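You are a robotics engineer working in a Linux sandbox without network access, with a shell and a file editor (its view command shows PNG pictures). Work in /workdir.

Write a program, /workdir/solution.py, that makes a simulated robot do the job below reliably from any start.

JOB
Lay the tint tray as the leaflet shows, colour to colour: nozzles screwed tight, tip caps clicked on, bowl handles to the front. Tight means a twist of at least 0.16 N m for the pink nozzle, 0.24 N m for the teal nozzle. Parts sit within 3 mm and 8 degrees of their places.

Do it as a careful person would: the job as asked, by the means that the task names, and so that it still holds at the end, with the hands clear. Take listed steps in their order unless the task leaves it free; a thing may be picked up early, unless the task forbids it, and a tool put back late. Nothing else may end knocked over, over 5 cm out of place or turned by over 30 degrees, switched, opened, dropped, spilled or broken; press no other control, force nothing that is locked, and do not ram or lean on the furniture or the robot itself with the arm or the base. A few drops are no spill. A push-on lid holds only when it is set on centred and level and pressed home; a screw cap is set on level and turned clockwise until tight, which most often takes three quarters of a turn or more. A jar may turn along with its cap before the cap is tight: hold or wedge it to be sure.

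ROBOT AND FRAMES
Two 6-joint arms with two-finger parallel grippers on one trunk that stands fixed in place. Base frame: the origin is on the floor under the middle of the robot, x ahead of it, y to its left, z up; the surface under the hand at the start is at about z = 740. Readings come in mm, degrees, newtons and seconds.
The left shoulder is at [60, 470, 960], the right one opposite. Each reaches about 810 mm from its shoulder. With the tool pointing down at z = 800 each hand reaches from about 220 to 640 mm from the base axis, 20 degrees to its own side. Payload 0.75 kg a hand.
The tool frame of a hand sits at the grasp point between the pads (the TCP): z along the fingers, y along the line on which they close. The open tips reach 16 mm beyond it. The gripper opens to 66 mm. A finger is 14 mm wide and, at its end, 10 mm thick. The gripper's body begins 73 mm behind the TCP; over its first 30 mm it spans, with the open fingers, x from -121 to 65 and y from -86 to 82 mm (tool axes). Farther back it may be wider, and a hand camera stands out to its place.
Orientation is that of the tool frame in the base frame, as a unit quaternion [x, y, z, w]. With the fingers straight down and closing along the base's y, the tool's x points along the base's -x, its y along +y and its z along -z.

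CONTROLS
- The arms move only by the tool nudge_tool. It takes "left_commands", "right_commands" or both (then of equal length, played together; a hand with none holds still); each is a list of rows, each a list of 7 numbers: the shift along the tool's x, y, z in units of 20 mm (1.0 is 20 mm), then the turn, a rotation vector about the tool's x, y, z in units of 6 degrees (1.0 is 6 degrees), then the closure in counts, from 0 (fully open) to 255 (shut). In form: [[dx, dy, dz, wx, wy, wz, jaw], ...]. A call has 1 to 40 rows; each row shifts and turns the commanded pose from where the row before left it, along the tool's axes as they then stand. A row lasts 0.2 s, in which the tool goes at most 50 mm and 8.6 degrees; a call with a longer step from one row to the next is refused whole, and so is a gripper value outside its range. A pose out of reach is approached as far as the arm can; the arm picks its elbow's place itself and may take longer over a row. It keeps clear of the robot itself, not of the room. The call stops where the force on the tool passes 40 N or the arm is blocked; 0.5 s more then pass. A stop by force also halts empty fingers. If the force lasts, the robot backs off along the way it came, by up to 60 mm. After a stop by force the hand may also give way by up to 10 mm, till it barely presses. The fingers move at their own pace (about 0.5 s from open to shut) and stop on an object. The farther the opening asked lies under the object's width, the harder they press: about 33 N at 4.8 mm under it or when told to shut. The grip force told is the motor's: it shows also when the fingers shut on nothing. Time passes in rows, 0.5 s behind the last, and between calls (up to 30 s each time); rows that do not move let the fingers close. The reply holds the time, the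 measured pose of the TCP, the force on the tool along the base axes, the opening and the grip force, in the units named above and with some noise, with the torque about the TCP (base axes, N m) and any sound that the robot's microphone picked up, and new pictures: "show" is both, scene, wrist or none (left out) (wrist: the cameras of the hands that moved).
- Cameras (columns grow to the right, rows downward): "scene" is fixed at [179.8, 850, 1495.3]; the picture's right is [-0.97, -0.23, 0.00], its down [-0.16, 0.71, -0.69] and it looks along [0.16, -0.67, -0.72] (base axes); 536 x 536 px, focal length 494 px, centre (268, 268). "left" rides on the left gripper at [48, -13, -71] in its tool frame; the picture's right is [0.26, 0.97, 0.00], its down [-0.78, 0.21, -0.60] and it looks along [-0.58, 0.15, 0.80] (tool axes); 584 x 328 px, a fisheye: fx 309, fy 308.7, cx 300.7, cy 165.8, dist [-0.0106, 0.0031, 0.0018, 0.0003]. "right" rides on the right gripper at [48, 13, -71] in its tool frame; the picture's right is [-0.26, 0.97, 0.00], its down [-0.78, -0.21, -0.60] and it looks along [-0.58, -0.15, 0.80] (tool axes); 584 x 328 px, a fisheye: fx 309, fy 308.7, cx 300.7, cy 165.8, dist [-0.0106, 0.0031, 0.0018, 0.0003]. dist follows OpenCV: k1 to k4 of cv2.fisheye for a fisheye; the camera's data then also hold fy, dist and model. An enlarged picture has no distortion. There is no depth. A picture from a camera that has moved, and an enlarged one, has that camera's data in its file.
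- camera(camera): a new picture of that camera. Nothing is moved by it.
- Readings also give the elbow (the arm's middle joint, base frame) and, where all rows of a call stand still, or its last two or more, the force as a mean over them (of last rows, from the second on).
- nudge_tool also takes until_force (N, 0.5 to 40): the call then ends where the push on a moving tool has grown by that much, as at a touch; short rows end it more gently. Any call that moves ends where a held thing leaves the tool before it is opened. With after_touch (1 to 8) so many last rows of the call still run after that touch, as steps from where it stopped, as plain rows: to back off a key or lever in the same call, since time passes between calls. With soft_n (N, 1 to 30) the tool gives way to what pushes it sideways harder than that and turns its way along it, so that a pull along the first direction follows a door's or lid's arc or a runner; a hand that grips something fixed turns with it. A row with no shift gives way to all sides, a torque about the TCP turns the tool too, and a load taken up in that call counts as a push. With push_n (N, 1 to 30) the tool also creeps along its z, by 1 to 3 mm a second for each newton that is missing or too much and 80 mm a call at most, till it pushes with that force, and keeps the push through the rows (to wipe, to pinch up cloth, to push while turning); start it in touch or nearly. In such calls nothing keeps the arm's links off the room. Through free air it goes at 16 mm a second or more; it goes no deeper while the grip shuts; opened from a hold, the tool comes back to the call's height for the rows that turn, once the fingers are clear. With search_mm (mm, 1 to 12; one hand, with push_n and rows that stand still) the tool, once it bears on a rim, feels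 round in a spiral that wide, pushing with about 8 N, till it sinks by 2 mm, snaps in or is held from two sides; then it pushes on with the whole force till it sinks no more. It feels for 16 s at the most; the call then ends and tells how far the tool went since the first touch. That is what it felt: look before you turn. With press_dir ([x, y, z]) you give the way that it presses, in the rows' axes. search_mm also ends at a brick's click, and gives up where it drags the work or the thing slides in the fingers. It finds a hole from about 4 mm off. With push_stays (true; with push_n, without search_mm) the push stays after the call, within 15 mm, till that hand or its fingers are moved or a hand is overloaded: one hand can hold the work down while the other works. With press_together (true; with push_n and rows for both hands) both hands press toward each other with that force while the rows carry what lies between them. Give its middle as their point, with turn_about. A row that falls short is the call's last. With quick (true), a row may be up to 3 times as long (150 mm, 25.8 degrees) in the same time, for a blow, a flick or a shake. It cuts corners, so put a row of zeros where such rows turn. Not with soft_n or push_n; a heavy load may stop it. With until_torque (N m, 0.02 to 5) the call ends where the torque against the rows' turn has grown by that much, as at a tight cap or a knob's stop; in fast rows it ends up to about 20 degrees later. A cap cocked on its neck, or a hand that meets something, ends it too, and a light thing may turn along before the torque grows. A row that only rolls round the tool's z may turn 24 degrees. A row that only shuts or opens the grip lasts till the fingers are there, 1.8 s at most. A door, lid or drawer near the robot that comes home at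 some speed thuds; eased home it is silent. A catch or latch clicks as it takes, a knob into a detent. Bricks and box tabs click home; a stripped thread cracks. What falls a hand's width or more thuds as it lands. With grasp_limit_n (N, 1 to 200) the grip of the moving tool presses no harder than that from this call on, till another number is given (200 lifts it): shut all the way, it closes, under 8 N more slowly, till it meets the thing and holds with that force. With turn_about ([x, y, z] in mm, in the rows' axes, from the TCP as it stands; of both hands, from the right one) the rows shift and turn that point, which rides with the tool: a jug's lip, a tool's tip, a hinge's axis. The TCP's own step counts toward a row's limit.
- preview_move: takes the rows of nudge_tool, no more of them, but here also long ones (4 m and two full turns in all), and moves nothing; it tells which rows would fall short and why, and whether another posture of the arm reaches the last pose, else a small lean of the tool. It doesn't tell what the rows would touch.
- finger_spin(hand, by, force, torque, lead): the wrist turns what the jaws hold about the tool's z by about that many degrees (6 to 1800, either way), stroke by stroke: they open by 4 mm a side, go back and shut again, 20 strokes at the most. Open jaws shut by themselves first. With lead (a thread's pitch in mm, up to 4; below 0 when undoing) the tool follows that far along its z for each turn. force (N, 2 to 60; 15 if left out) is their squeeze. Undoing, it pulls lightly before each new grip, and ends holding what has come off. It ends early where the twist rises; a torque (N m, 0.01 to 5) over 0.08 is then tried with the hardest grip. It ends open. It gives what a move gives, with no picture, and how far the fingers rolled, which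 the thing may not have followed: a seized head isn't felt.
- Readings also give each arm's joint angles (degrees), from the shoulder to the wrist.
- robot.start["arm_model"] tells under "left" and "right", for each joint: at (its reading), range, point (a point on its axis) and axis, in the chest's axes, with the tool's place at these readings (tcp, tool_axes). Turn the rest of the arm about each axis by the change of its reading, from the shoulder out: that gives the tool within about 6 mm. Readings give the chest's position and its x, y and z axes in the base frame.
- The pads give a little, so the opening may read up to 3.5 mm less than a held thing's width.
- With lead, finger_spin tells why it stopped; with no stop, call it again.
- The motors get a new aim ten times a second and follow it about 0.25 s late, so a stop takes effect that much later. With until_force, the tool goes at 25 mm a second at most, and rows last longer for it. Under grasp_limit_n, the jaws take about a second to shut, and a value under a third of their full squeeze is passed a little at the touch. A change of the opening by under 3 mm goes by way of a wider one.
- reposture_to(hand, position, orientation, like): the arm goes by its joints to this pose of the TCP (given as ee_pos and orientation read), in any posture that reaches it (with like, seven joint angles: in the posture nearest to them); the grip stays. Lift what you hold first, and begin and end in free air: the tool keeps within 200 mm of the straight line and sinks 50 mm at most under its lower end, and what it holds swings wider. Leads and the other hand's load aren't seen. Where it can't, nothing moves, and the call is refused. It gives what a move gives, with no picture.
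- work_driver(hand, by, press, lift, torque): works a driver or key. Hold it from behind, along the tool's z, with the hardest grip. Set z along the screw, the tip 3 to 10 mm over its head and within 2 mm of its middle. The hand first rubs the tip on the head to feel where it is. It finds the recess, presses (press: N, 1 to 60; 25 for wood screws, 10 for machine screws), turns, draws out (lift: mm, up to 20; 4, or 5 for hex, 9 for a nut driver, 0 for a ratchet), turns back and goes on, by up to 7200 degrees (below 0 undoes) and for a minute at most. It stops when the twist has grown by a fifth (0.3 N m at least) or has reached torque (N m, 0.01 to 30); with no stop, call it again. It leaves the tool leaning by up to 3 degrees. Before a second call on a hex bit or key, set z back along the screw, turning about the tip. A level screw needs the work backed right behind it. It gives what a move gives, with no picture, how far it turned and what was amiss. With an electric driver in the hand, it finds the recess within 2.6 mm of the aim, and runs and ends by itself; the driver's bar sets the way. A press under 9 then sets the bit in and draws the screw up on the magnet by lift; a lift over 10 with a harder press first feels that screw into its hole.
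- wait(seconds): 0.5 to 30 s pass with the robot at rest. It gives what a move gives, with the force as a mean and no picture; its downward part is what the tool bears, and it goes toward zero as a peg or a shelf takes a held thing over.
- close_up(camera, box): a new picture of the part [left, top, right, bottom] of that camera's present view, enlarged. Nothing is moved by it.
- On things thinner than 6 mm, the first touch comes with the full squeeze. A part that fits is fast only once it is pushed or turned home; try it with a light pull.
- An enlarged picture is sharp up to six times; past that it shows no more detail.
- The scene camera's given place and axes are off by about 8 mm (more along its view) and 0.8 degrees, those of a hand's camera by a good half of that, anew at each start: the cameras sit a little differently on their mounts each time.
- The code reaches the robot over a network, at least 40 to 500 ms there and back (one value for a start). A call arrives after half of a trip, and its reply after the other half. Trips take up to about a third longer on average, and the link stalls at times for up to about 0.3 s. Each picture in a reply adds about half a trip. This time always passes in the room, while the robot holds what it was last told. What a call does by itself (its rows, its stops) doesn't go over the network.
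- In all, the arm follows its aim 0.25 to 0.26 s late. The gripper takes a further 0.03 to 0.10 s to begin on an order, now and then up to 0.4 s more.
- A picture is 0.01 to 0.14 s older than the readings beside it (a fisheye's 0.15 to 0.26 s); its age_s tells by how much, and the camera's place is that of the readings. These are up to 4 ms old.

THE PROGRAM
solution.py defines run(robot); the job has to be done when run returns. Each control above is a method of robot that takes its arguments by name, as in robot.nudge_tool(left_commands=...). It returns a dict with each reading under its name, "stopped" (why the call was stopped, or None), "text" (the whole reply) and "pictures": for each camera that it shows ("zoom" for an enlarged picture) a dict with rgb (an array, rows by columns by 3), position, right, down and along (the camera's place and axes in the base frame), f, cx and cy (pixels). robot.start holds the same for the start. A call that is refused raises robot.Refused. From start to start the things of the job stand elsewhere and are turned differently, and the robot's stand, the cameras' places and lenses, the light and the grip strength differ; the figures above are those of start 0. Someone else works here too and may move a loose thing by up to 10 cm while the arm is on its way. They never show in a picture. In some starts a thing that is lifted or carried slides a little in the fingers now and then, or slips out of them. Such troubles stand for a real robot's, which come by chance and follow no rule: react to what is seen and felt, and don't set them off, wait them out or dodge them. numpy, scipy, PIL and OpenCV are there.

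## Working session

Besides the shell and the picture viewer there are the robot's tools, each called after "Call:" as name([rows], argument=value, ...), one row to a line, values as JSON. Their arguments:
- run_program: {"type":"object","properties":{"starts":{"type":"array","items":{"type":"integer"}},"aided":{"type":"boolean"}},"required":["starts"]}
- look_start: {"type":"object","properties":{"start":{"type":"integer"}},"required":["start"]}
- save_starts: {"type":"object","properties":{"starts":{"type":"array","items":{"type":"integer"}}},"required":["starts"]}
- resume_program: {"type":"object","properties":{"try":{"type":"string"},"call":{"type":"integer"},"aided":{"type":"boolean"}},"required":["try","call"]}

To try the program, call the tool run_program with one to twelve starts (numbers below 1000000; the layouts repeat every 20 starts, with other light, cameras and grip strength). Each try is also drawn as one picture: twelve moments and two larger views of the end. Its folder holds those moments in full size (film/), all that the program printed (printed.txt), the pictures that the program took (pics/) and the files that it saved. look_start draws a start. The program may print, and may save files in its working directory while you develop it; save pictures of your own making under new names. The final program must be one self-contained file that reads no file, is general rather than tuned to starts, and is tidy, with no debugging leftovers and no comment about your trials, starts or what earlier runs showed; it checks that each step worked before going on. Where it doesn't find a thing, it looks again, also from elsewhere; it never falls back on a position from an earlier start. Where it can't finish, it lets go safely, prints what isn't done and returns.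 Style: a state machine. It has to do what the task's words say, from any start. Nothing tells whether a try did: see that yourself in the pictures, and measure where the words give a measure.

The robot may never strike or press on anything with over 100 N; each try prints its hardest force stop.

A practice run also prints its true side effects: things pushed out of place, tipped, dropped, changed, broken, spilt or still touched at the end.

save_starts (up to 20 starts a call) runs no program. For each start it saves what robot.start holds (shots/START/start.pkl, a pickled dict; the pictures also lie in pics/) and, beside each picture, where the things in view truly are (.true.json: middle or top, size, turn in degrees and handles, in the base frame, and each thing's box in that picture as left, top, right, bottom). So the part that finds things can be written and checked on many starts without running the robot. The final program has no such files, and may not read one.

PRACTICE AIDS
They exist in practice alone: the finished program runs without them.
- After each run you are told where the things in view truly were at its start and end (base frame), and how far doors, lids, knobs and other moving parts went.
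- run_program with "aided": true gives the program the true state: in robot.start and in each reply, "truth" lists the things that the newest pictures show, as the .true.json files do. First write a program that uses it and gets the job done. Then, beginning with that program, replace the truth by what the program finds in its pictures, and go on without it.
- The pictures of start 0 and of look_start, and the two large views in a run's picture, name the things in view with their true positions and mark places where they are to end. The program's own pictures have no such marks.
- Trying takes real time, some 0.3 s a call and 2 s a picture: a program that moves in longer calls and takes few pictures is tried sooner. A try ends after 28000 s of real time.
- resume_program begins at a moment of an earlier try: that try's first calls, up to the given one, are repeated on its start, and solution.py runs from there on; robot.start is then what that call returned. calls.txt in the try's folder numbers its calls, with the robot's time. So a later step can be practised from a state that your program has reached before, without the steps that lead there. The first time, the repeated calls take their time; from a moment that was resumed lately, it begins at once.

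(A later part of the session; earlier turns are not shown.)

```bash
cd /workdir; cat src/f_plan.py
```

```text
# ---------------------------------------------------------------- planning

HARD = 7.0


def strain(q):
    """How ill a posture suits fine work: a stretched elbow, a straight wrist, a joint near its end."""
    room = np.minimum(q - JOINT_LOW, JOINT_HIGH - q)
    return (np.maximum(0, 1 - room / [10, 8, 27, 40, 29, 15]) ** 2) @ [1, 1, 1.75, 1, 2, 1] + np.abs(q[..., 3]) / 200


def approach(side, poses, lift, back=BACK_OFF):
    """The postures at these poses, before them along the fingers and above them."""
    return postures_for(side, np.stack([poses, poses @ shift(z=-back), shift(z=lift) @ poses]))


def posture_cost(postures):
    fine = (within_range(postures) & (np.abs(postures - postures[0]).max(axis=-1) < 45)).all(axis=0)
    return np.where(fine, strain(postures).max(axis=0), np.inf)


def crowding_cost(space, postures, gap):
    cost = 0.0
    for q, wanted in zip(postures, (8.0, 15.0, 15.0)):
        clear = space.clearance(q, gap)
        if clear < -1.0:
            return np.inf
        cost += max(0.0, 1 - clear / wanted) ** 2 + 2.0 * (clear < 0)
    return cost


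@dataclasses.dataclass(eq=False)
class Station:
    """A pose that a part has or may be given; `local` is that pose on its `base`.

    With a `swing`, the part is not set down there but sweeps its base along.
    """

    pose: np.ndarray
    base: Thing
    local: np.ndarray
    lift: float
    socketed: bool = False
    cost: float = 0.0
    final: bool = False
    swing: object = None

    def approach(self, side, tools):
        return approach(side, tools, self.lift, 0.0 if self.swing else BACK_OFF)


@dataclasses.dataclass
class Swing:
    """An arc over the table round a `pivot`, given in the frame of the thing that is swept along it."""

    pivot: np.ndarray
    sense: int
    length: float = 0.0

    def by(self, length):
        return shift(*self.pivot) @ turn(z=self.sense * np.degrees(length / norm(self.pivot))) @ shift(*-self.pivot)


@dataclasses.dataclass
class Leg:
    """One carrying of a part: `angle` turns the grip about its axis at the start, `spin` turns the part at the end."""

    start: Station
    end: Station
    arm: object
    grip: Grip
    angle: float
    spin: float
    cost: float


class Planner:
    """Plans a part's way to its place, by way of stopovers where one hold won't do.

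    A hold is an arm, a grip and an angle; its twins take the part alike, since it is symmetric.
    `costs` holds the cost of each twin of each hold at each station: at first that of the posture
    alone, and the crowding as well once a cheapest way has led over it. A part that is not yet `due`
    keeps out of its own place.
    """

    def __init__(self, room, part, due=True):
        self.room, self.part, self.due, kind = room, part, due, part.kind
        self.twins = np.arange(0, 360, kind.period)
        holder = next((arm for arm in room.arms if arm.load is part), None)
        grips = kind.grips + ([Grip(invert(part.grip), holder.gap, (0,), 0.0)] if holder else [])
        self.holds = [(arm, grip, angle) for arm in room.arms for grip in grips for angle in grip.angles if angle < kind.period]
        self.sides = np.array([arm.side for arm, _, _ in self.holds])
        self.tools = np.array([[turn(z=angle + twin) @ grip.pose for twin in self.twins] for _, grip, angle in self.holds])
        self.fees = np.array([1.5 + grip.cost + part.penalties[arm, grip] for arm, grip, _ in self.holds])
        self.near = cKDTree(np.concatenate([thing.points() for thing in room.things() if thing is not part]))
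        self.spaces = {(arm, socketed): room.space(arm, [part] + [room.base_of(part)] * (kind in (NOZZLE, CAP) and socketed), True)
                       for arm in room.arms for socketed in (False, True)}
        self.stations, self.costs, self.checked = [], np.zeros((0,) + self.tools.shape[:2]), set()
        self.add([self.station(part.pose, part.seated), self.station(room.seat_of(part) @ turn(z=kind.spin), True, final=True)])
        if not due:
            self.costs[1] = np.inf
        if holder:
            held = next(k for k, hold in enumerate(self.holds) if hold[:2] == (holder, grips[-1]))
            self.costs[0] = np.inf
            self.costs[0, held, 0] = 0.0
            self.costs[1, held] += 2.5 * part.balks
            self.checked.add((0, held, 0))
        for index, hold, twin in np.argwhere(np.isfinite(self.costs)):
            self.check(index, hold, twin)

    def station(self, pose, socketed=False, **more):
        base = self.room.base_of(self.part) if socketed else self.room.tray
        return Station(pose, base, invert(base.pose) @ pose, 22.0 + (self.part.kind.sink if socketed else 10.0), socketed, **more)

    def posture_costs(self, station):
        costs, tools = np.full(self.tools.shape[:2], np.inf), station.pose @ self.tools
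        for side in SHOULDER:
            fit = (self.sides == side)[:, None] & (tools[..., 2, 2] < 0.1) & (np.abs(tools[..., 2, 1]) < 0.65)
            costs[fit] = posture_cost(station.approach(side, tools[fit])) + (2.0 * tools[fit][:, 2, 1]) ** 2
        return costs

    def crowding(self, station, hold, twin):
        arm, grip, _ = self.holds[hold]
        postures = station.approach(arm.side, station.pose @ self.tools[hold, twin])
        return crowding_cost(self.spaces[arm, station.socketed], postures, grip.opening)

    def full_costs(self, station, least):
        """The costs at a station, crowding and all, but none under `least`."""
        costs = self.posture_costs(station)
        for hold, twin in np.argwhere(np.isfinite(costs + least)):
            costs[hold, twin] += self.crowding(station, hold, twin)
        return np.maximum(costs, least)

    def ease_at(self, pose):
        """The cost of the best hold if the part stood at this pose, up to that of a hard one."""
        station, best = self.station(pose), HARD
        costs = self.posture_costs(station) + self.fees[:, None]
        for hold, twin in sorted(np.argwhere(costs < best).tolist(), key=lambda entry: costs[tuple(entry)]):
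            if costs[hold, twin] < best:
                best = min(best, costs[hold, twin] + self.crowding(station, hold, twin))
        return best

    def add(self, stations, tables=None):
        if tables is not None:
            self.checked |= {(len(self.stations) + index, hold, twin) for index, hold, twin in np.argwhere(np.isfinite(tables))}
        tables = [self.posture_costs(station) for station in stations] if tables is None else tables
        self.stations, self.costs = self.stations + stations, np.r_[self.costs, np.reshape(tables, (-1,) + self.costs.shape[1:])]

    def check(self, index, hold, twin):
        """Adds the crowding to one cost; tells whether that had not been done before."""
        if (index, hold, twin) in self.checked:
            return False
        self.costs[index, hold, twin] += self.crowding(self.stations[index], hold, twin)
        self.checked.add((index, hold, twin))
        return True

    def way(self, ends, start=0):
        """The legs of the cheapest way to one of the stations, whose own costs are `ends`; and least costs from all."""
        arrival = np.array([station.cost for station in self.stations])
        prices = self.costs.min(axis=2)
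        live = np.flatnonzero(np.isfinite(prices).sum(axis=0) > 1)
        prices = prices[:, live]
        while len(live):
            to_go = ends
            for _ in range(4):
                onward = prices + (to_go + arrival)[:, None]
                through = prices + self.fees[live] + onward.min(axis=0)
                to_go = np.minimum(ends, through.min(axis=1))
            way, index, news = [], start, False
            while to_go[index] < ends[index]:
                column = through[index].argmin()
                hold, end = live[column], onward[:, column].argmin()
                first, last = self.costs[[index, end], hold].argmin(axis=1)
                arm, grip, angle = self.holds[hold]
                way.append(Leg(self.stations[index], self.stations[end], arm, grip, angle + self.twins[first],
                               self.twins[last] - self.twins[first], to_go[index]))
                news |= self.check(index, hold, first) | self.check(end, hold, last)
                prices[[index, end], column], index = self.costs[[index, end], hold].min(axis=1), end
            if not news:
                return way, to_go
        return [], ends

    def clear(self, pose):
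        """How far the part would be from the other things."""
        return min(self.near.query(carry(pose, self.part.skin[::7]), distance_upper_bound=40.0)[0].min(), 40.0)

    def sockets(self):
        """Stopovers in an empty socket, turned any way."""
        kind, colours = self.part.kind, (PINK, TEAL) if self.due else (-self.part.colour,)
        seats = [self.room.seat_of(self.room.part(kind, colour)) for colour in colours if kind.perch is not None]
        return [self.station(seat @ turn(z=spin), True, cost=0.3) for seat in seats for spin in range(0, 180, 15)
                if self.clear(seat @ shift(z=kind.sink + 15)) > 8]

    def perches(self):
        """Stopovers across a bowl's ring, or where the part has been before."""
        (x, y, _, _, _, top), perch = SOCKETS["bowl"], self.part.kind.perch
        poses = [self.room.tray.pose @ shift(x, y * colour, top) @ turn(z=yaw) @ perch
                 for colour in (PINK, TEAL) for yaw in range(0, 360, 15) if perch is not None]
        return [self.station(pose) for pose in poses + self.part.former_poses if self.clear(shift(z=12) @ pose) > 8]

    def spots(self, count=400):
        """Stopovers on level ground: those that are roomiest and handiest for the arms that matter."""
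        part, kind, found = self.part, self.part.kind, []
        shoulders = [SHOULDER[self.holds[table.min(axis=1).argmin()][0].side] for table in self.costs[:2]]
        for x, y in itertools.product(range(-110, 230, 20), range(-360, 280, 20)):
            ground = self.room.tray.pose @ shift(x, y, FLOOR * (abs(x) < 100 and abs(y) < 165))
            for yaw in range(0, 360, 360) if kind in ROUND else range((x + y) % 60 // 2, 360, 30):
                pose = ground @ turn(z=yaw) @ kind.rests[-1 if kind is BRUSH else 0]
                clear = self.clear(pose)
                if clear > 8 and (carry(pose, part.skin[::11])[:, :2] > self.room.corner + 20).all():
                    far = np.linalg.norm(carry(pose, part.middle)[:2] - np.array(shoulders)[:, :2], axis=1)
                    found.append((max(np.abs(far - 430).max(), 60) - 2 * clear, self.station(pose, cost=0.6 - clear / 80)))
        return [station for _, station in sorted(found, key=lambda spot: spot[0])[:count]]

    def ends(self):
        return np.array([0.0 if station.final else np.inf for station in self.stations])

    def way_to_place(self):
        """The legs to the part's place; none if there is no way."""
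        way = self.way(self.ends())[0]
        for more, worth in ((lambda: self.sockets() + self.perches(), 4.5), (self.spots, 5.5 if self.part.kind in ROUND else 8.0)):
            if cost_of(way) > worth and np.isfinite(self.costs[:2]).any(axis=(1, 2)).all():
                self.add(more())
                way = self.way(self.ends())[0]
        return way

    def way_down(self):
        """The leg to any stopover."""
        self.add(self.sockets() + self.perches() + self.spots(100))
        return self.way(np.r_[np.inf, np.zeros(len(self.stations) - 1)])[0]


@contextlib.contextmanager
def as_if_laid(room, parts):
    """Lets the room be, for a while, as it will be with these parts in their places."""
    before = [(part.pose, part.seated) for part in parts]
    for part in parts:
        if not part.done:
            part.pose, part.seated = room.seat_of(part) @ turn(z=part.kind.spin), True
    try:
        yield
    finally:
        for part, (pose, seated) in zip(parts, before):
            part.pose, part.seated = pose, seated


def cost_of(way):
    return way[0].cost if way else 40.0


def best_first(room, parts):
    """Of the two parts of one step, that which had better go first."""
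    def cost(order):
        with as_if_laid(room, order[:1]):
            second = cost_of(Planner(room, order[1]).way_to_place())
        return 1.2 * cost_of(Planner(room, order[0]).way_to_place()) + second

    return min(itertools.permutations(parts), key=cost)[0] if len(parts) > 1 else parts[0]


def plan_ahead(room, part):
    """A way to put by a part that is in the way, or that those going in before it would hem in; none if there is no need."""
    now = Planner(room, part, due=False)
    with as_if_laid(room, [other for other in room.parts if LEAFLET.index(other.kind) < LEAFLET.index(part.kind)]):
        staying = cost_of([] if part.seated or part.grip is not None else Planner(room, part).way_to_place())
        if staying < 7.5:
            return []
        later = Planner(room, part)
        stations = [station for station in later.perches() + later.spots(150) if now.clear(shift(z=12) @ station.pose) > 8]
        later.add(stations + later.sockets())
    sockets, index = now.sockets(), 0
    now.add(stations + sockets)
    while True:
        least = later.way(later.ends(), index)[1][2:2 + len(stations)]
        way = now.way(np.r_[staying - 1.0, np.inf, least, np.full(len(sockets), np.inf)])[0]
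        if not way or way[-1].end is now.stations[index]:
            return way
        index = now.stations.index(way[-1].end)


SWEEP_GAP = 10.0
SWEEP_STEP = 15.0


def sweeps(room, part, brush, planner, ease):
    """The stations from which a brush's tail can swing a standing part to where it is easier to take, and their costs."""
    others = cKDTree(np.concatenate([thing.points() for thing in room.things() if thing not in (part, brush)]))
    for yaw, sense, pitch, radius in itertools.product(range(0, 360, 10), (1, -1), (5, 14, 23, 32), (220.0, 320.0, 800.0)):
        touch = shift(0, sense * (part.skin[:, 0].max() + 3.0), 4.5 + 22.0 * np.sin(np.radians(pitch)))
        local, pivot = turn(z=yaw) @ touch @ lying(0.0, -pitch, at=22.0), carry(turn(z=yaw), [radius, 0.0, 0.0])
        costs, eases, best = 0.0, [HARD], HARD
        for length in np.r_[-SWEEP_GAP, SWEEP_STEP:180.0:SWEEP_STEP]:
            swing = Swing(pivot, sense, length)
            moved = part.pose @ swing.by(length)
            costs = planner.full_costs(Station(moved @ local, part, local, 30.0, swing=swing), costs)
            swept = np.r_[brush.points(moved @ local)[::3], part.points(moved)[::7]]
            blocked = others.query(swept, distance_upper_bound=8.0)[0].min() < 7.0 or not room.on_table(moved[:3, 3] - 50)
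            if best < 3.0 or blocked or np.isinf(costs).all():
                break
            eases.append(ease(*(moved[:2, 3] / 10).round() * 10))
            if max(eases[-2:]) < best - 0.3:
                best = max(eases[-2:])
                yield Station(part.pose @ swing.by(-SWEEP_GAP) @ local, part, local, 30.0, cost=best + length / 100, swing=swing), costs


def plan_sweep(room, part):
    """The brush with which to sweep a standing part within reach, and its legs to where that begins."""
    taker, plans = Planner(room, part), [(None, [])]
    ease = functools.lru_cache(None)(lambda x, y: taker.ease_at(shift(x, y, part.pose[2, 3])))
    for brush in [one for one in room.parts if one.kind is BRUSH and one.pose is not None and not one.done]:
        planner = Planner(room, brush, due=False)
        for station, costs in sweeps(room, part, brush, planner, ease):
            planner.add([station], [costs])
        planner.add(planner.sockets() + planner.perches() + planner.spots(100))
        plans.append((brush, planner.way(np.array([0.0 if station.swing else np.inf for station in planner.stations]))[0]))
        note('SWEEPS', brush.name, sum(bool(station.swing) for station in planner.stations), cost_of(plans[-1][1]))
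    return min(plans, key=lambda plan: cost_of(plan[1]))


SCREWING_GAP = 46.0
#          tilt, force to the side, force downward
WEDGES = ((10.0, 5.0, 12.0), (11.5, 6.0, 15.0), (13.0, 7.0, 17.0), (14.5, 8.0, 19.0))
WEDGE_TURN = 40


def screwing_pose(nozzle, grip, angle, tilt=0.0, way=0.0):
    """The tool's pose on the nozzle, turned clockwise by `angle`, the bottle tilted in its well toward `way`."""
    well = shift(*nozzle.pose[:3, 3]) @ shift(z=11 - NOZZLE_SEAT) @ turn(z=way)
    return well @ turn(y=tilt) @ turn(z=-way - angle) @ shift(z=NOZZLE_SEAT - 11) @ grip.pose


def plan_screwing(room, nozzle):
    """The arm, its grip, the angles of its longest easy stroke, and the angle and way at which it can wedge the bottle."""
    strokes = []
    for arm in room.arms:
        space = room.space(arm, without=[nozzle, room.base_of(nozzle)], alone=True)
        for grip in NOZZLE.grips:
            postures = [posture(arm.side, screwing_pose(nozzle, grip, angle)) for angle in range(0, 360, 10)]
            postures = [q if q is not None and space.clearance(q, SCREWING_GAP) > 3 else None for q in postures] * 2
            for first in range(36):
                worst = 0.0
                for count, q in enumerate(postures[first:first + 27]):
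                    if q is None or count and np.abs(q - postures[first + count - 1]).max() > 22:
                        break
                    worst = max(worst, strain(q))
                    if count >= 3:
                        strokes.append((12 / count + 2 * worst + grip.cost, arm, grip, space, range(10 * first, 10 * (first + count) + 1, 10)))
    for _, arm, grip, space, angles in sorted(strokes, key=lambda stroke: stroke[0])[:150]:
        wedges = []
        for angle in angles[:max(1, len(angles) - WEDGE_TURN // 10)]:
            closing = heading(screwing_pose(nozzle, grip, angle + 15)[:3, 1])
            for way in (closing, closing + 180):
                postures = [posture(arm.side, screwing_pose(nozzle, grip, angle + more, tilt, way))
                            for more in (0, WEDGE_TURN) for tilt, _, _ in WEDGES[::3]]
                if all(q is not None and space.clearance(q, grip.width) > 3 for q in postures):
                    wedges.append((max(map(strain, postures)) + 0.3 * np.cos(np.radians(way)), angle, way))
        postures = approach(arm.side, screwing_pose(nozzle, grip, angles[0]), 10.0)
        if wedges and np.isfinite(posture_cost(postures)) and np.isfinite(crowding_cost(space, postures, SCREWING_GAP)):
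            return arm, grip, angles, min(wedges)[1:]
    return None
```

```bash
cd /workdir; cat src/g_arm.py
```

```text
# ---------------------------------------------------------------- ways through the room

CRUISE = TABLE + 135.0
SLACK = 3.0


class Trouble(Exception):
    """A step did not work out as it should."""


class Moved(Trouble):
    """A thing is not where it was seen last."""

    def __init__(self, text, thing):
        super().__init__(text)
        self.thing = thing


def stride(a, b):
    """How far apart two poses of the tool are; a degree counts as 5 mm."""
    way = step_of(invert(a) @ b)
    return max(norm(way[:3]), 5.0 * norm(way[3:]))


def joint_line(side, a, b):
    count = int(max(np.abs(b - a) * [9, 10, 8, 5, 5, 5]) / 16) + 1
    return [a + (b - a) * (i + 1) / count for i in range(count)]


def tool_line(side, a, b):
    """The postures along the straight line between two poses; None if one is out of reach."""
    count = int(stride(a, b) / 12) + 1
    path = postures_for(side, np.array([blend(a, b, i / count) for i in range(count + 1)]))
    return list(path[1:]) if within_range(path, SLACK).all() and np.abs(np.diff(path, axis=0)).max() < 20 else None


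def paced(side, path, pace):
    """Postures one row apart along a path, setting off and arriving gently."""
    poses = [forward(side, q) for q in path]
    run = np.cumsum([0.0] + [stride(a, b) + 1e-6 for a, b in zip(poses, poses[1:])])
    marks = [0.0]
    while marks[-1] < run[-1]:
        marks.append(marks[-1] + min(pace, 6 + 0.7 * marks[-1], 4 + 0.4 * (run[-1] - marks[-1])))
    return list(np.stack([np.interp(marks[1:], run, column) for column in np.transpose(path)], axis=1))


class Router:
    """Finds one arm's way: up from between the things, over them, and down again."""

    def __init__(self, room, arm, alone=False):
        self.side, self.space, self.load = arm.side, room.space(arm, alone=alone), arm.load
        self.gap = arm.gap if arm.load else arm.opening
        self.solids = arm.load and Solids(arm.load.pieces, [0.0] * len(arm.load.pieces), arm.load.grip)
        self.points = np.concatenate([one.points for one in (hand_solids(arm.side, OPEN), self.solids) if one])
        self.level = arm.load is not None and arm.load.kind is BOTTLE and arm.load.pose[2, 2] > 0.9

    def lowest(self, q):
        pose = forward(self.side, q)
        return (self.points @ pose[2, :3]).min() + pose[2, 3]

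    def clearance(self, q):
        return self.space.clearance(q, self.gap, self.solids)

    def passes(self, path, margin, height=0.0):
        path = path[len(path) // 2::-1] + path[len(path) // 2 + 1:]
        if self.level and any((forward(self.side, q) @ self.load.grip)[2, 2] < 0.93 for q in path):
            return False
        return all(self.lowest(q) >= height for q in path) and all(self.clearance(q) >= margin for q in path)

    def climb(self, q):
        pose, rise = forward(self.side, q), CRUISE - self.lowest(q)
        inward = unit(np.r_[(SHOULDER[self.side] - pose[:3, 3])[:2], 0.0])
        margin, best = min(self.clearance(q), 12.0) - 1.0, [q]
        for slant in (0 * inward, 0.4 * inward, -0.7 * pose[:3, 2], inward, -0.5 * inward, 2 * inward):
            way = UP + slant * [1, 1, 0]
            for share in (1.0, 0.6, 0.3) if rise > 2 else ():
                path = tool_line(self.side, pose, shift(*way * rise * share) @ pose)
                if path and self.lowest(path[-1]) > self.lowest(best[-1]) + 5 and self.passes(path, margin):
                    best = [q] + path
        return best

    def stopovers(self, a, b):
        """Postures high over the table by way of which the arm may get from a to b."""
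        chance, poses = np.random.default_rng(0), [forward(self.side, q) for q in (a, b)]
        for count in range(1500):
            place = blend(*poses, chance.random())[:3, 3] + (chance.normal(size=3) + [0, 0, 0.5]) * min(30 + count, 150)
            turned = turn(z=chance.uniform(-180, 180)) @ poses[count % 2] if count % 3 else blend(*poses, chance.random())
            q = posture(self.side, frame(turned[:3, :3], place))
            if q is not None:
                yield q

    def cruise(self, a, b):
        margin = min(self.clearance(a), self.clearance(b), 22.0) - 1.0
        height = min(self.lowest(a), self.lowest(b), CRUISE) - 12.0

        def link(a, b):
            lines = (joint_line(self.side, a, b), tool_line(self.side, forward(self.side, a), forward(self.side, b)))
            return next(([a] + line for line in lines if line and self.passes(line, margin, height)), None)

        direct = link(a, b)
        if direct:
            return [direct]
        outs, ins = [], []
        for via in itertools.islice((q for q in self.stopovers(a, b) if self.passes([q], margin, height)), 120):
            out, back = link(a, via), link(via, b)
            if out and back:
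                return [out, back]
            pairs = [(out, other) for other in ins[-4:] if out] + [(other, back) for other in outs[-4:] if back]
            for first, last in pairs:
                middle = link(first[-1], last[0])
                if middle:
                    return [first, middle, last]
            outs, ins = outs + [out] * bool(out), ins + [back] * bool(back)
        raise Trouble("the %s arm finds no free way" % self.side)

    def way(self, start, goal):
        """The paths up and over, and the path down."""
        up, down = self.climb(start), self.climb(goal)[::-1]
        return [up] + self.cruise(up[-1], down[0]), [down]


# ---------------------------------------------------------------- the arms

#                   waist, shoulder, elbow, forearm, wrist, roll
EFFORT = np.array([0.3, 0.6, 0.42, 0.2, 0.2, 0.1])
TRIM_LIMIT = np.array([0.15, 0.5, 0.4, 0.25, 0.3, 0.2])
STIFFNESS = np.radians([160.0, 250.0, 400.0, 100.0, 100.0, 22.0])
STRETCHED = 50.0
HOMES = {"left": pointing((90, 700, 1080), 60), "right": pointing((60, -190, 1080), 90)}


def usual_lag(side, q):
    """How far from its command friction and weight leave each joint: when it came rising, and when falling."""
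    _, wrist, pose = links(side, q)
    reach = norm((wrist + 100 * pose[:3, 2] - SHOULDER[side])[:2]) / 500
    return np.array([[-0.16, 0.68 * reach - 0.38, 0.0, -0.12, -0.15, -0.12], [0.16, 2.45 * reach, 0.75, 0.12, 0.28, 0.12]])


def weighting(axis, across, along):
    """Scales a miss of the tool by its tolerances across and along an axis."""
    lengthwise, weight = np.outer(axis, axis), np.eye(6) * 0.8
    weight[:3, :3] = (np.eye(3) - lengthwise) / across + lengthwise / along
    return weight


class Arm:
    """One arm. Poses and joint angles are true ones: the readings plus the calibrated offsets.

    Friction lets a joint rest anywhere in a band round its command. The edges of that band, the
    usual lags plus a `trim` felt on the way, are added to the commands in advance.
    """

    def __init__(self, robot, side, room):
        self.robot, self.side, self.room = robot, side, room
        self.lens = View(robot.start["pictures"][side])
        self.offset = np.zeros(6)
        self.trim = np.zeros((2, 6))
        self.sightings = []
        self.opening, self.snaps = OPEN, 0
        self.load, self.hold = None, 0.0
        self.leaving_gap = None
        self.read(robot.start)
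        self.given_mount = self.mount = invert(self.reading) @ self.lens.given
        self.command = self.reading
        self.home = posture(side, HOMES[side])

    def read(self, reply):
        side, way = self.side, 1 if self.side == "left" else -1
        self.reading = frame(Rotation.from_quat(reply[side + "_orientation"]).as_matrix(), reply[side + "_ee_pos"])
        self.joints = np.delete(reply[side + "_joint angles"], 2) * [-way, 1, 1, way, 1, way]
        self.gap = reply[side + "_finger_gap"]
        self.force, self.torque = np.array(reply[side + "_contact_force"]), np.array(reply[side + "_ft_torque"])
        self.snaps += "snap" in reply["text"]
        self._stands_at(self.reading)

    def _stands_at(self, reading):
        """Takes the joint angles that best suit both their own coarse readings and that of the tool's pose."""
        rough, weight = forward(self.side, self.joints), np.array([12.0] * 3 + [16.0] * 3)
        miss = np.r_[reading[:3, 3] - rough[:3, 3], turn_of(reading @ invert(rough))]
        rows = np.r_[jacobian(self.side, self.joints) * weight[:, None], np.eye(6) * 15.0]
        self.angles = self.joints + np.linalg.lstsq(rows, np.r_[miss * weight, np.zeros(6)], rcond=None)[0]
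        if self.load:
            self.load.pose = self.pose @ self.load.grip

    @property
    def q(self):
        return self.angles + self.offset

    @property
    def pose(self):
        return forward(self.side, self.q)

    @property
    def aimed(self):
        aimed = postures_for(self.side, self.command)
        return self.aim(self.q, 0.0) if np.isnan(aimed).any() else aimed

    def holds(self):
        """Whether the fingers still have the load between them."""
        return self.load is not None and self.gap > 0.45 * self.hold

    def aim(self, q, push):
        """The command for resting at q, leaning into each joint's friction by `push` (-1 to 1)."""
        rising, falling = usual_lag(self.side, q) + self.trim
        return q - self.offset - (rising + falling) / 2 + (falling - rising) / 2 * push

    def pressure(self, force):
        """What to add to the command for the tool to press with this force."""
        return jacobian(self.side, self.q)[:3].T @ np.degrees(force) / 1000 / STIFFNESS

    def take_over(self):
        """Gives the arm a command that is known exactly, where it stands."""
        self.command = forward(self.side, self.aim(self.q, 0.0))
        place, turned = self.command[:3, 3], Rotation.from_matrix(self.command[:3, :3]).as_quat()
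        with contextlib.suppress(self.robot.Refused):
            self.read(self.robot.reposture_to(hand=self.side, position=place.tolist(), orientation=turned.tolist()))

    def _play(self, goals, options):
        """Plays rows through these commanded poses; returns why they were stopped, if they were.

        The robot takes a row to 0.1 mm and 0.01 degrees.
        """
        rows, poses, pose, fell_short = [], [], self.command, False
        jaw = int(round(np.clip(255 * (1 - self.opening / OPEN), 0, 255)))
        for goal in goals:
            count = int(stride(pose, goal) / 42) + 1
            for target in [blend(pose, goal, (i + 1) / count) for i in range(count)]:
                way = step_of(invert(pose) @ target)
                way = np.r_[way[:3].round(1), way[3:].round(2)]
                rows.append(np.r_[way[:3] / 20, way[3:] / 6].tolist() + [jaw])
                pose = pose @ step(way)
                poses.append(pose)
        for first in range(0, len(rows), 40):
            reply = self.robot.nudge_tool(**{self.side + "_commands": rows[first:first + 40]}, **options)
            self.command = poses[first:first + 40][-1]
            self.read(reply)
            if reply["stopped"]:
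                return reply["stopped"]
            fell_short |= "out of reach" in reply["text"]
        if fell_short:
            self.take_over()
        return None

    def send(self, goals, **options):
        """As _play. A stretched arm takes its own friction for a large force, so it may go on after a stop."""
        for _ in range(4):
            stopped = self._play(goals, options)
            if not stopped:
                return
            self.take_over()
            if self.q[2] > STRETCHED or "force" not in stopped:
                break
            goals = goals[int(np.argmin([stride(self.command, goal) for goal in goals])):]
        raise Trouble("the %s arm was stopped: %s" % (self.side, stopped))

    def drive(self, aims):
        self.send([forward(self.side, aim) for aim in aims])

    def set_fingers(self, opening, **options):
        self.opening = opening
        self.send([self.command] * 3, **options)

    def relax(self):
        """Takes the command back to where the tool presses on nothing."""
        self.trim *= 0.0
        self.drive([self.aim(self.q, 0.0)] * 2)

    def aims_along(self, path, extra):
        self.trim *= 0.0
        middle, aims = self.aim(self.q, 0.0), []
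        push = np.clip((self.aimed - extra - middle) / (self.aim(self.q, 1.0) - middle), -1, 1)
        for q, change in zip(path, np.diff(np.r_[[self.q], path], axis=0)):
            push = np.clip(push + change / 0.12, -1, 1)
            aims.append(self.aim(q, push) + extra)
        return aims + [aims[-1]] * 2

    def follow(self, path, extra=0.0):
        """Moves through the postures in `path`, one row each; `extra` is added to the commands."""
        self.drive(self.aims_along(path, extra))

    def travel(self, goal, watch=None):
        """Goes to this posture, keeping clear of everything; `watch` is called before the way down."""
        over, down = Router(self.room, self).way(self.q, goal)
        for paths, then in ((over, watch), (down, None)) if watch else ((over + down, None),):
            rows = [q for path in paths if len(path) > 1 for q in paced(self.side, path, 38.0)]
            if rows:
                self.follow(rows)
            if then:
                then()

    def slide(self, goal, pace=15.0, extra=0.0):
        """Goes to this pose along a straight line."""
        path = tool_line(self.side, self.pose, goal)
        if path is None:
            raise Trouble("the %s arm can't reach along its line" % self.side)
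        self.follow(paced(self.side, [self.q] + path, pace), extra)

    def miss(self, goal, point):
        return np.r_[carry(goal, point) - carry(self.pose, point), turn_of(goal @ invert(self.pose))]

    def correct(self, goal, point, weight):
        """One step toward the goal, by the joints with little friction and those that need not turn round."""
        before, aimed, miss = self.q, self.aimed, weight @ self.miss(goal, point)
        slope = jacobian(self.side, before)
        slope[:3] += np.cross(np.radians(slope[3:]).T, self.pose[:3, :3] @ point).T
        slack = np.zeros(6)
        for _ in range(3):
            effort = np.diag(EFFORT + 2.5 * slack) / max(1.0, norm(miss) / 6)
            change = np.linalg.lstsq(np.r_[weight @ slope, effort], np.r_[miss, np.zeros(6)], rcond=None)[0]
            slack = np.maximum(slack, np.sign(change) * (self.aim(before, np.sign(change)) - aimed))
        way = np.sign(change) * (np.abs(change) * np.linalg.norm(weight @ slope, axis=0) > 0.2)
        self.drive([np.where(way == 0, aimed, self.aim(before + change, way))] * 2)
        self.trim += 0.3 * (self.q - before - change) * [way > 0, way < 0]
        self.trim = np.clip(self.trim, -TRIM_LIMIT, TRIM_LIMIT)
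        DEV['it'] = DEV.get('it', 0) + 1

    def settle(self, goal, point=(0, 0, 0), axis=UP, across=0.7, along=2.0, tries=8):
        """Works the tool's `point` onto its place at the pose `goal`; returns by how much it still misses."""
        weight = weighting(axis, across, along)
        for _ in range(tries):
            miss = self.miss(goal, point)
            if norm((weight @ miss)[:3]) < 1.0 and norm(miss[3:]) < 1.5:
                break
            self.correct(goal, point, weight)
        return self.miss(goal, point)[:3]

    def steer(self, goal, point=(0, 0, 0), pace=8.0, across=1.2, give=6.0):
        """Goes toward this pose in short, corrected steps, or till it trails them by `give`; returns the way left."""
        start = self.pose
        way = carry(goal, point) - carry(start, point)
        count, axis = int(norm(way) / pace) + 1, unit(way)
        for i in range(count):
            target = blend(start, goal, (i + 1) / count)
            for _ in range(3):
                self.correct(target, point, weighting(axis, across, 2.0))
                miss = self.miss(target, point)[:3]
                bearing = miss @ axis > 1.5 and axis[2] < -0.9 and self.force[2] > 16.0
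                if bearing or norm(np.cross(miss, axis)) < across and miss @ axis < give:
                    break
            if bearing or miss @ axis > give:
                break
        return float(self.miss(goal, point)[:3] @ axis)

    def push(self, force):
        """Lets the robot feel its way along this force till it presses with it."""
        way = self.command[:3, :3].T @ unit(force)
        self._play([self.command] * 10, {"push_n": norm(force), "press_dir": way.tolist()})
        note('pushed', self.force, self.pose[:3, 3])
        self.take_over()

    def press(self, force):
        """Leans on what the tool bears on with about this force, without wandering sideways."""
        extra = self.pressure(force)
        if self._play([forward(self.side, self.aim(self.q, np.clip(extra / 0.3, -1, 1)) + extra)] * 3, {}):
            self.take_over()
        note('pressed', force, self.force, self.pose[:3, 3])

    def twist(self, path, extra, torque):
        """As follow, but only till the torque against it has grown by so much; tells whether it has."""
        stopped = self._play([forward(self.side, aim) for aim in self.aims_along(path, extra)], {"until_torque": torque})
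        if stopped:
            self.take_over()
        return bool(stopped) and "torque" in stopped

    def camera_at(self, pose):
        """The hand camera's plain view as it would stand at this pose of the tool."""
        self.lens.pose = pose @ self.mount
        return self.lens

    def look(self, points, span=120.0, doubt=0.7):
        """An undistorted picture around these points, at least `span` wide there."""
        box = self.camera_at(self.pose).box_around(points, span)
        view = View(self.robot.close_up(camera=self.side, box=box)["pictures"]["zoom"])
        self._stands_at(view.given @ invert(self.given_mount))
        view.pose, view.doubt = self.pose @ self.mount, doubt
        view.fingers = patches(view, self.pose, hand_shape(self.side, self.gap)[:2], 1.5 * view.scale_at(self.pose[:3, 3]))
        return view
```

```bash
cd /workdir; cat src/h_sight.py src/i_find.py
```

```text
# ---------------------------------------------------------------- looking at things

TRAY_CORNERS = np.array([[x, y, z] for x in (-82, 92) for y in (-150, 150) for z in (FLOOR, 40)])


class Sight:
    """Measures where things are: with the hand cameras, and with the scene camera for a second opinion."""

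    def __init__(self, robot, room):
        self.robot, self.room = robot, room
        self.scene = View(robot.start["pictures"]["scene"])

    def blockers(self, view, subject):
        """All else that the view shows, as patches."""
        others = [thing for thing in self.room.things() if thing is not subject]
        return sum((patches(view, thing.pose, thing.pieces, view.scale_at(thing.centre())) for thing in others), view.fingers)

    def freedom(self, thing, off):
        """The axes in which a thing may be out of its believed pose by about `off`, and how far in each."""
        if thing.grip is not None:
            shares = [0.5, 0.0, 0.5, 1.5, 2.5, 3.0] if thing.kind is BOWL else [1.0, 0.0, 1.0, 1.5, 2.5, 1.0]
            return thing.pose @ invert(thing.grip) @ shift(4, 0, 10), np.array(shares) * off + [0, 0.5, 0, 0, 0, 0]
        if thing.seated:
            return thing.pose, [off, off, off / 2, off / 2, off / 2, 0.0 if thing.kind in ROUND else 3.0 + 2.0 * off]
        level = shift(*thing.centre()) @ turn(z=heading(thing.pose[:3, 2]))
        if thing.propped:
            return level, [off, off, off, 8.0, 2.0 * off, 2.0 * off]
        if abs(thing.pose[2, 2]) < 0.7:
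            return level, [off, off, 1.2, {TUBE: 8.0, BRUSH: 3.0}.get(thing.kind, 0.0), 1.0 if thing.kind is BRUSH else 1.5, 2.0 * off]
        return level, [off, off, 1.0, 0.5, 0.5, 0.0 if thing.kind in ROUND else off * (0.5 if thing is self.room.tray else 2.0)]

    def fit(self, thing, views, off=2.5, start=None):
        about, spread = self.freedom(thing, off)
        first = float(np.clip(2.0 * off * max(view.scale_at(thing.centre()) for view in views), 8, 36))
        reaches = [3.0] * 3 if start else np.geomspace(first, 3.0, 5).round().tolist() + [3.0]
        return Fit(views, thing.pieces, thing.pose, spread, about, reaches, [self.blockers(view, thing) for view in views], start)

    def refit(self, thing, views, off=2.5, start=None):
        """Fits the thing to the views, and takes that for its pose if the fit is good."""
        fit = self.fit(thing, views, off, start)
        if fit.good:
            if thing.grip is not None:
                thing.grip = thing.grip @ invert(thing.pose) @ fit.pose
            self.room.move(thing, fit.pose)
        return fit

    def follow_grip(self, part, view):
        """Follows a held part where it has slid in the fingers; else hardly moves it along the line of sight."""
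        fits = [self.fit(part, [view], off) for off in (2.5, 6.0)]
        fit = fits[fits[1].count > 1.15 * fits[0].count + 3]
        slid = norm(carry(fit.pose, part.middle) - part.centre()) > 3.0 or angle_between(fit.pose[:3, 2], part.pose[:3, 2]) > 5
        return self.refit(part, [view], 4.0 if slid else 0.25, start=fit)

    def viewpoints(self, arm, target, distances, leans, aside=0.0):
        """Free postures from which the arm's camera has the target in sight, clear of its fingers."""
        router = Router(self.room, arm, alone=True)
        ray = unit(arm.mount[:3, :3] @ [aside, -0.15, 1.0])
        for distance, lean, yaw in itertools.product(distances, leans, range(0, 360, 20)):
            pose = pointing((0, 0, 0), yaw, lean)
            pose[:3, 3] = target - pose[:3, :3] @ (arm.mount[:3, 3] + ray * distance)
            q = posture(arm.side, pose)
            sight_line = np.linspace(carry(pose, arm.mount[:3, 3]), target, 12)[:8]
            if q is not None and strain(q) < 1.5 and router.passes([q], 25.0, CRUISE) and router.space.off_furniture(sight_line).min() > 25:
                yield q

    def seek_tray(self, view, spread):
        """The tray's fit in a view whose camera may be off by `spread`; None if it isn't seen well."""
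        tray = self.room.tray
        rough = find_tray(view, tray.pose[:3, 3], 70)
        if rough is None:
            return None
        fit = Fit([view], tray.pieces, match_roughly(view, rough, tray.pieces, 30), spread, view.pose, (14, 10, 7, 4, 3, 3))
        return fit if fit.support > 0.5 and fit.count > 120 else None

    def sight_tray(self, arm):
        """Looks at the tray and keeps its pose as the hand camera sees it."""
        view = arm.look(carry(self.room.tray.pose, TRAY_CORNERS))
        fit = self.seek_tray(view, [30, 30, 30, 10, 10, 10])
        if fit:
            doubt = np.linalg.inv(fit.information[:6, :6] + 1e-6 * np.eye(6)) + np.diag([0.3] * 3 + [0.06] * 3) ** 2
            arm.sightings.append((arm.angles, invert(view.pose) @ fit.pose, np.linalg.cholesky(np.linalg.inv(doubt)).T))

    def overlook(self, points, span):
        """An enlarged picture from the scene camera."""
        return View(self.robot.close_up(camera="scene", box=self.scene.box_around(points, span))["pictures"]["zoom"], self.scene.pose)

    def place_scene_camera(self):
        tray = self.room.tray
        view = self.overlook(carry(tray.pose, TRAY_CORNERS), 440.0)
        fit = self.seek_tray(view, [15, 15, 25, 1.5, 1.5, 1.5])
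        note('scene', fit and (fit.count, fit.support, step_of(invert(view.pose) @ tray.pose @ invert(fit.pose) @ view.pose)))
        if fit:
            self.scene.pose = tray.pose @ invert(fit.pose) @ view.pose

    def cross_check(self, part, view, socket):
        """Fits a held part to the hand's view and to the scene camera's, which is tied to the tray round this socket."""
        tray, second = self.room.tray, self.overlook(np.r_[part.points(), socket[:3, 3] + ring(50, 0)], 240.0)
        tie = Fit([second], tray.pieces, tray.pose, [5, 5, 0, 0, 0, 1], socket, (14, 10, 7, 4, 3, 3), [self.blockers(second, tray)])
        note('  tie', tie.count, tie.support, tie.x[:6])
        if not tie.good:
            return False
        second.pose, second.doubt, view.doubt = tray.pose @ invert(tie.pose) @ second.pose, 0.3, 1.5
        fit = Fit([view, second], part.pieces, part.pose, [2.5, 2.5, 2.5, 3, 3, 4], part.pose @ invert(part.grip), (16, 11, 8, 5, 3, 3),
                  [self.blockers(one, part) for one in (view, second)])
        note('  cross', fit.found, fit.expected, 'foot moved', fit.pose[:3, 3] - part.pose[:3, 3], 'hand off', fit.x[6:9], 'doubt', fit.doubt_at([0, 0, 0]), versus(part), versus(part, fit.pose))
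        seen = fit.found[1] > max(25, 0.35 * fit.expected[1])
        if seen:
            part.grip, part.pose = part.grip @ invert(part.pose) @ fit.pose, fit.pose
        return seen

    def calibrate(self):
        """Fits the joints' offsets, the cameras' mounts and the tray's pose to all sightings of the tray."""
        arms, guess = self.room.arms, self.room.tray.pose
        spread = np.r_[np.tile([3, 2, 2, 5, 3, 4, 4, 4, 4, 0.3, 0.3, 0.3], len(arms)), 30, 30, 10]

        def tray_at(x):
            return shift(*guess[:2, 3] + x[-3:-1], TABLE) @ turn(z=heading(guess[:3, 0]) + x[-1])

        def misses(x):
            found = [x / spread]
            for k, arm in enumerate(arms):
                mount = arm.given_mount @ step(x[12 * k + 6:12 * k + 12])
                for angles, seen, weight in arm.sightings:
                    camera = forward(arm.side, angles + x[12 * k:12 * k + 6]) @ mount
                    found.append(weight @ step_of(invert(camera) @ tray_at(x) @ invert(seen)))
            return np.concatenate(found)

        x = least_squares(misses, np.zeros(len(spread)), loss="soft_l1", f_scale=2.0, x_scale=spread).x
        for k, arm in enumerate(arms):
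            arm.offset = x[12 * k:12 * k + 6]
            arm.mount = arm.given_mount @ step(x[12 * k + 6:12 * k + 12])
        self.room.tray.pose = tray_at(x)


def spread_out(items, count, key):
    """So many of the items, as unlike each other as may be."""
    keys, chosen = np.array([key(item) for item in items]), [0]
    while len(chosen) < min(count, len(items)):
        chosen.append(int(cdist(keys, keys[chosen]).min(axis=1).argmax()))
    return [items[k] for k in chosen] if items else []


# ---------------------------------------------------------------- finding things

#              the merit wanted, and whether for propped parts
PLAIN_PASSES = ((0.84, False), (0.74, False), (0.66, False))


def find_tray(view, near, reach):
    """The tray's rough pose within `reach` of a place, from the pattern of its sockets; None if it isn't seen."""
    marks, colours = [], []
    for x, y, outer, _, _, top in SOCKETS.values():
        for colour in (PINK, TEAL):
            rim = ring(outer - 3, top - 5, x, y * colour)[::2 if outer > 20 else 8]
            middle = ring(outer - 22, FLOOR, x, y * colour)[::4] if outer > 30 else rim[:0]
            marks, colours = marks + [rim, middle], colours + [colour] * len(rim) + [-colour] * len(middle)
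    tint = np.pad(cv2.GaussianBlur(view.tint, (0, 0), 4.0 * view.scale_at(near))[1:-1, 1:-1], 1)
    places = near + np.array(list(itertools.product(range(-reach, reach, 6), range(-reach, reach, 6), [0.0])))
    found = []
    for yaw in range(-30, 31, 5):
        merit = sample(tint, view.project(places[:, None] + carry(turn(z=yaw), np.concatenate(marks)))) @ colours
        found.append((merit.max(), yaw, merit.argmax()))
    merit, yaw, k = max(found)
    return shift(*places[k]) @ turn(z=yaw) if merit > 25 else None


def find_corner(views, tray):
    """The table's near right corner: the first long, straight edges before the tray and to its right."""
    corner = []
    if len(views) < 2:
        return None
    for axis, offsets, stretch in ((0, np.arange(-104.0, -260, -1), (-340, -130)), (1, np.arange(-300.0, -520, -1), (-100, 200))):
        points = np.tile(tray[:3, 3], (len(offsets), 60, 1))
        points[..., axis] += offsets[:, None]
        points[..., 1 - axis] += np.linspace(*stretch, 60)
        slopes = []
        for view in views:
            pixels = view.project(points)
            colour = np.log(sample(view.rgb, pixels) + 15.0)
            slope = np.linalg.norm(gaussian_filter1d(colour, 1.5, axis=0, order=1), axis=2) * view.inside(pixels, 12.0)
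            sharp = maximum_filter1d(slope - median_filter(slope, (21, 1)), 5, axis=0)
            slopes.append(np.percentile(sharp, 25, axis=1))
        strength = gaussian_filter1d(np.minimum(np.sort(slopes, axis=0)[-2], 0.04), 4.0)
        peaks = (strength[1:-1] > strength[:-2]) & (strength[1:-1] >= strength[2:]) & (strength[1:-1] > 0.5 * strength.max())
        if not peaks.any():
            return None
        corner.append(tray[axis, 3] + offsets[1 + peaks.argmax()])
    return np.array(corner)


def paint(view, loops):
    """A mask of the picture's size with these convex outlines filled in turn, each with its value."""
    mask = np.zeros(view.tint.shape, np.uint8)
    for pixels, value in loops:
        cv2.fillConvexPoly(mask, cv2.convexHull((np.clip(pixels - 0.5, -2000, 2000) * 8).astype(np.int32)), value, shift=3)
    return mask


def coloured_pixels(view, pose, pieces):
    """The columns and rows in which a thing would show its colour."""
    to_camera = invert(view.pose) @ pose
    clouds = [(carry(to_camera, piece.points), int(piece.colour in (PINK, TEAL))) for piece in pieces]
    clouds.sort(key=lambda cloud: -norm(cloud[0].mean(axis=0)))
    found = cv2.findNonZero(paint(view, [(view.pixels(points), value) for points, value in clouds]))
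    return np.zeros((0, 2), int) if found is None else found[:, 0]


class Blobs:
    """The patches of one colour in a view that none of the known things accounts for."""

    def __init__(self, view, colour, known):
        self.view = view
        grow = np.ones((int(2.5 * view.scale_at(view.on_level(view.size / 2, TABLE)[0])) * 2 + 1,) * 2, np.uint8)
        taken = np.zeros(view.tint.shape, np.uint8)
        for patch in known:
            whole, *rims = [paint(view, [(pixels, 1)]) for _, pixels in patch.loops]
            taken |= whole & ~np.all(rims, axis=0) if rims else whole
        self.free = cv2.dilate(taken, grow) == 0
        _, self.labels, stats, self.middles = cv2.connectedComponentsWithStats(view.mask(colour) * self.free)
        self.areas = stats[:, cv2.CC_STAT_AREA]

    def likeness(self, pixels):
        """How well these pixels coincide with the blobs that they meet, from 0 to 1; None if few are in sight."""
        columns, rows = pixels[self.view.inside(pixels, 1.0)].T
        labels = self.labels[rows, columns][self.free[rows, columns]]
        if len(labels) < max(25, 0.45 * len(pixels)):
            return None
        shared = np.bincount(labels, minlength=len(self.areas))[1:]
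        met = shared > 0.15 * np.minimum(self.areas[1:], len(labels))
        return shared[met].sum() / (len(labels) + (self.areas[1:] - shared)[met].sum())

    def guesses(self, part, room, rests):
        """Poses in which the part would explain one of the blobs."""
        view, coloured = self.view, np.concatenate([piece.points for piece in part.pieces if piece.colour == part.colour])
        middle = (coloured.min(axis=0) + coloured.max(axis=0)) / 2
        for label, rest in itertools.product(np.flatnonzero(self.areas[1:] > 40) + 1, rests):
            pose = shift(z=room.ground(view.on_level(self.middles[label], TABLE + 10)[0])) @ rest
            height = carry(pose, middle)[2]
            place = view.on_level(self.middles[label], height)[0]
            if not room.on_table(place):
                continue
            outline = view.on_level(np.argwhere(self.labels == label)[::5, ::-1], height)[:, :2]
            lengthwise, found = heading(np.linalg.eigh(np.cov(outline.T))[1][:, 1]), []
            for yaw in range(0, 360, 360 if part.kind in ROUND and abs(rest[2, 2]) > 0.99 else 15):
                guess = shift(*place) @ turn(z=lengthwise + yaw) @ shift(*-carry(pose, middle)) @ pose
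                pixels = coloured_pixels(view, guess, part.pieces)
                if not 0.45 < len(pixels) / self.areas[label] < 2.6:
                    break
                centre = pixels.mean(axis=0)
                likeness = self.likeness(pixels + np.round(self.middles[label] - centre).astype(int))
                found.append((likeness or 0.0, shift(*place - view.on_level(centre, height)[0]) @ guess))
            yield from [pose for likeness, pose in sorted(found, key=lambda guess: -guess[0])[:2] if likeness > 0.5]


class Finder:
    """Finds parts wherever they stand or lie, by their colours in several views."""

    def __init__(self, room, sight):
        self.room, self.sight = room, sight

    def votes(self, part, poses, blobs):
        """The likeness in each view that has the part in sight, by view."""
        found = {}
        for k, (pose, some) in enumerate(zip(poses, blobs)):
            local = carry(invert(some.view.pose) @ pose, part.middle)
            if local[2] > 60 and some.view.inside(some.view.pixels(local), 12.0):
                found[k] = some.likeness(coloured_pixels(some.view, pose, part.pieces))
        return {k: vote for k, vote in found.items() if vote is not None}

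    def best_pose(self, part, blobs):
        """How surely the part is seen, from 0 to 1, and where."""
        rests = part.kind.rests
        if part.propped:
            middle = carry(rests[-1], part.middle)
            rests = [shift(z=8.0) @ shift(*middle) @ turn(y=pitch) @ shift(*-middle) @ rests[-1] for pitch in (-12, 0, 12)]
        guesses = [(self.votes(part, [pose] * len(blobs), blobs), pose) for some in blobs for pose in some.guesses(part, self.room, rests)]
        tried, found = [], [(0.0, None)]
        for votes, pose in sorted(guesses, key=lambda guess: -sum(vote ** 2 - 0.1 for vote in guess[0].values())):
            ends = carry(pose, part.skin[[0, -1]] * ([0, 0, 1] if part.kind in ROUND else 1))
            if len(tried) == 5 or not votes or any(np.abs(ends - other).max() < 7 for other in tried):
                continue
            tried.append(ends)
            chosen = sorted(votes, key=votes.get)[-4:]
            part.pose = pose
            fit = self.sight.fit(part, [blobs[k].view for k in chosen], 6.0 if part.propped else 4.0)
            part.pose = None
            poses = [fit.seen_in(chosen.index(k)) if k in chosen else fit.pose for k in range(len(blobs))]
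            votes = sorted(self.votes(part, poses, blobs).values(), reverse=True)
            merit = 0.4 * np.mean((votes + [0.3, 0.3])[:2]) + 0.25 * np.mean(votes[:5] or [0.0]) + 0.35 * fit.support
            found.append((merit + 0.07 * (fit.pose[2, 2] > 0.9) - 0.01 * abs(fit.x[2]) * (not part.propped), fit.pose))
            note('    cand', part.name, np.array(votes), 'sup %.2f' % fit.support, carry(fit.pose, part.middle), fit.pose[:3, 2])
        return max(found, key=lambda guess: guess[0])

    def find_seated(self, part, views):
        """Gives the part its pose if it is seen in its place, turned any way."""
        fits, part.seated, part.propped = [], True, False
        for spin in range(0, part.kind.period, 15):
            for height in (0, 5) if part.kind in (NOZZLE, CAP) else (0,):
                part.pose = self.room.seat_of(part) @ shift(z=height) @ turn(z=spin)
                fits.append(self.sight.fit(part, views, 1.5))
        best = max(fits, key=lambda fit: fit.count)
        note('  seated?', part.name, best.count, best.support)
        part.seated = best.count >= 25 and best.support > 0.7
        part.pose = best.pose if part.seated else None

    def find(self, views, passes=PLAIN_PASSES):
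        """Gives a pose to each part that lacks one and is seen in these views: first to those that are seen best."""
        for (wanted, propped), colour in itertools.product(passes, (PINK, TEAL)):
            blobs = None
            for part in reversed(self.room.parts):
                if part.pose is None and part.colour == colour:
                    blobs = blobs or [Blobs(view, colour, self.sight.blockers(view, None)) for view in views]
                    part.propped = propped
                    merit, pose = self.best_pose(part, blobs)
                    note('  find', part.name, wanted, merit)
                    if merit > wanted:
                        part.pose, part.fast, blobs = pose, False, None

    def find_anyhow(self, views):
        """As find, but also for parts that are in their places or lie propped on an edge."""
        for likely in (True, False):
            for part in self.room.parts:
                if part.pose is None and part.fast == likely and self.room.base_of(part).pose is not None:
                    self.find_seated(part, views)
            self.find(views, PLAIN_PASSES if likely else ((0.72, True),))
```

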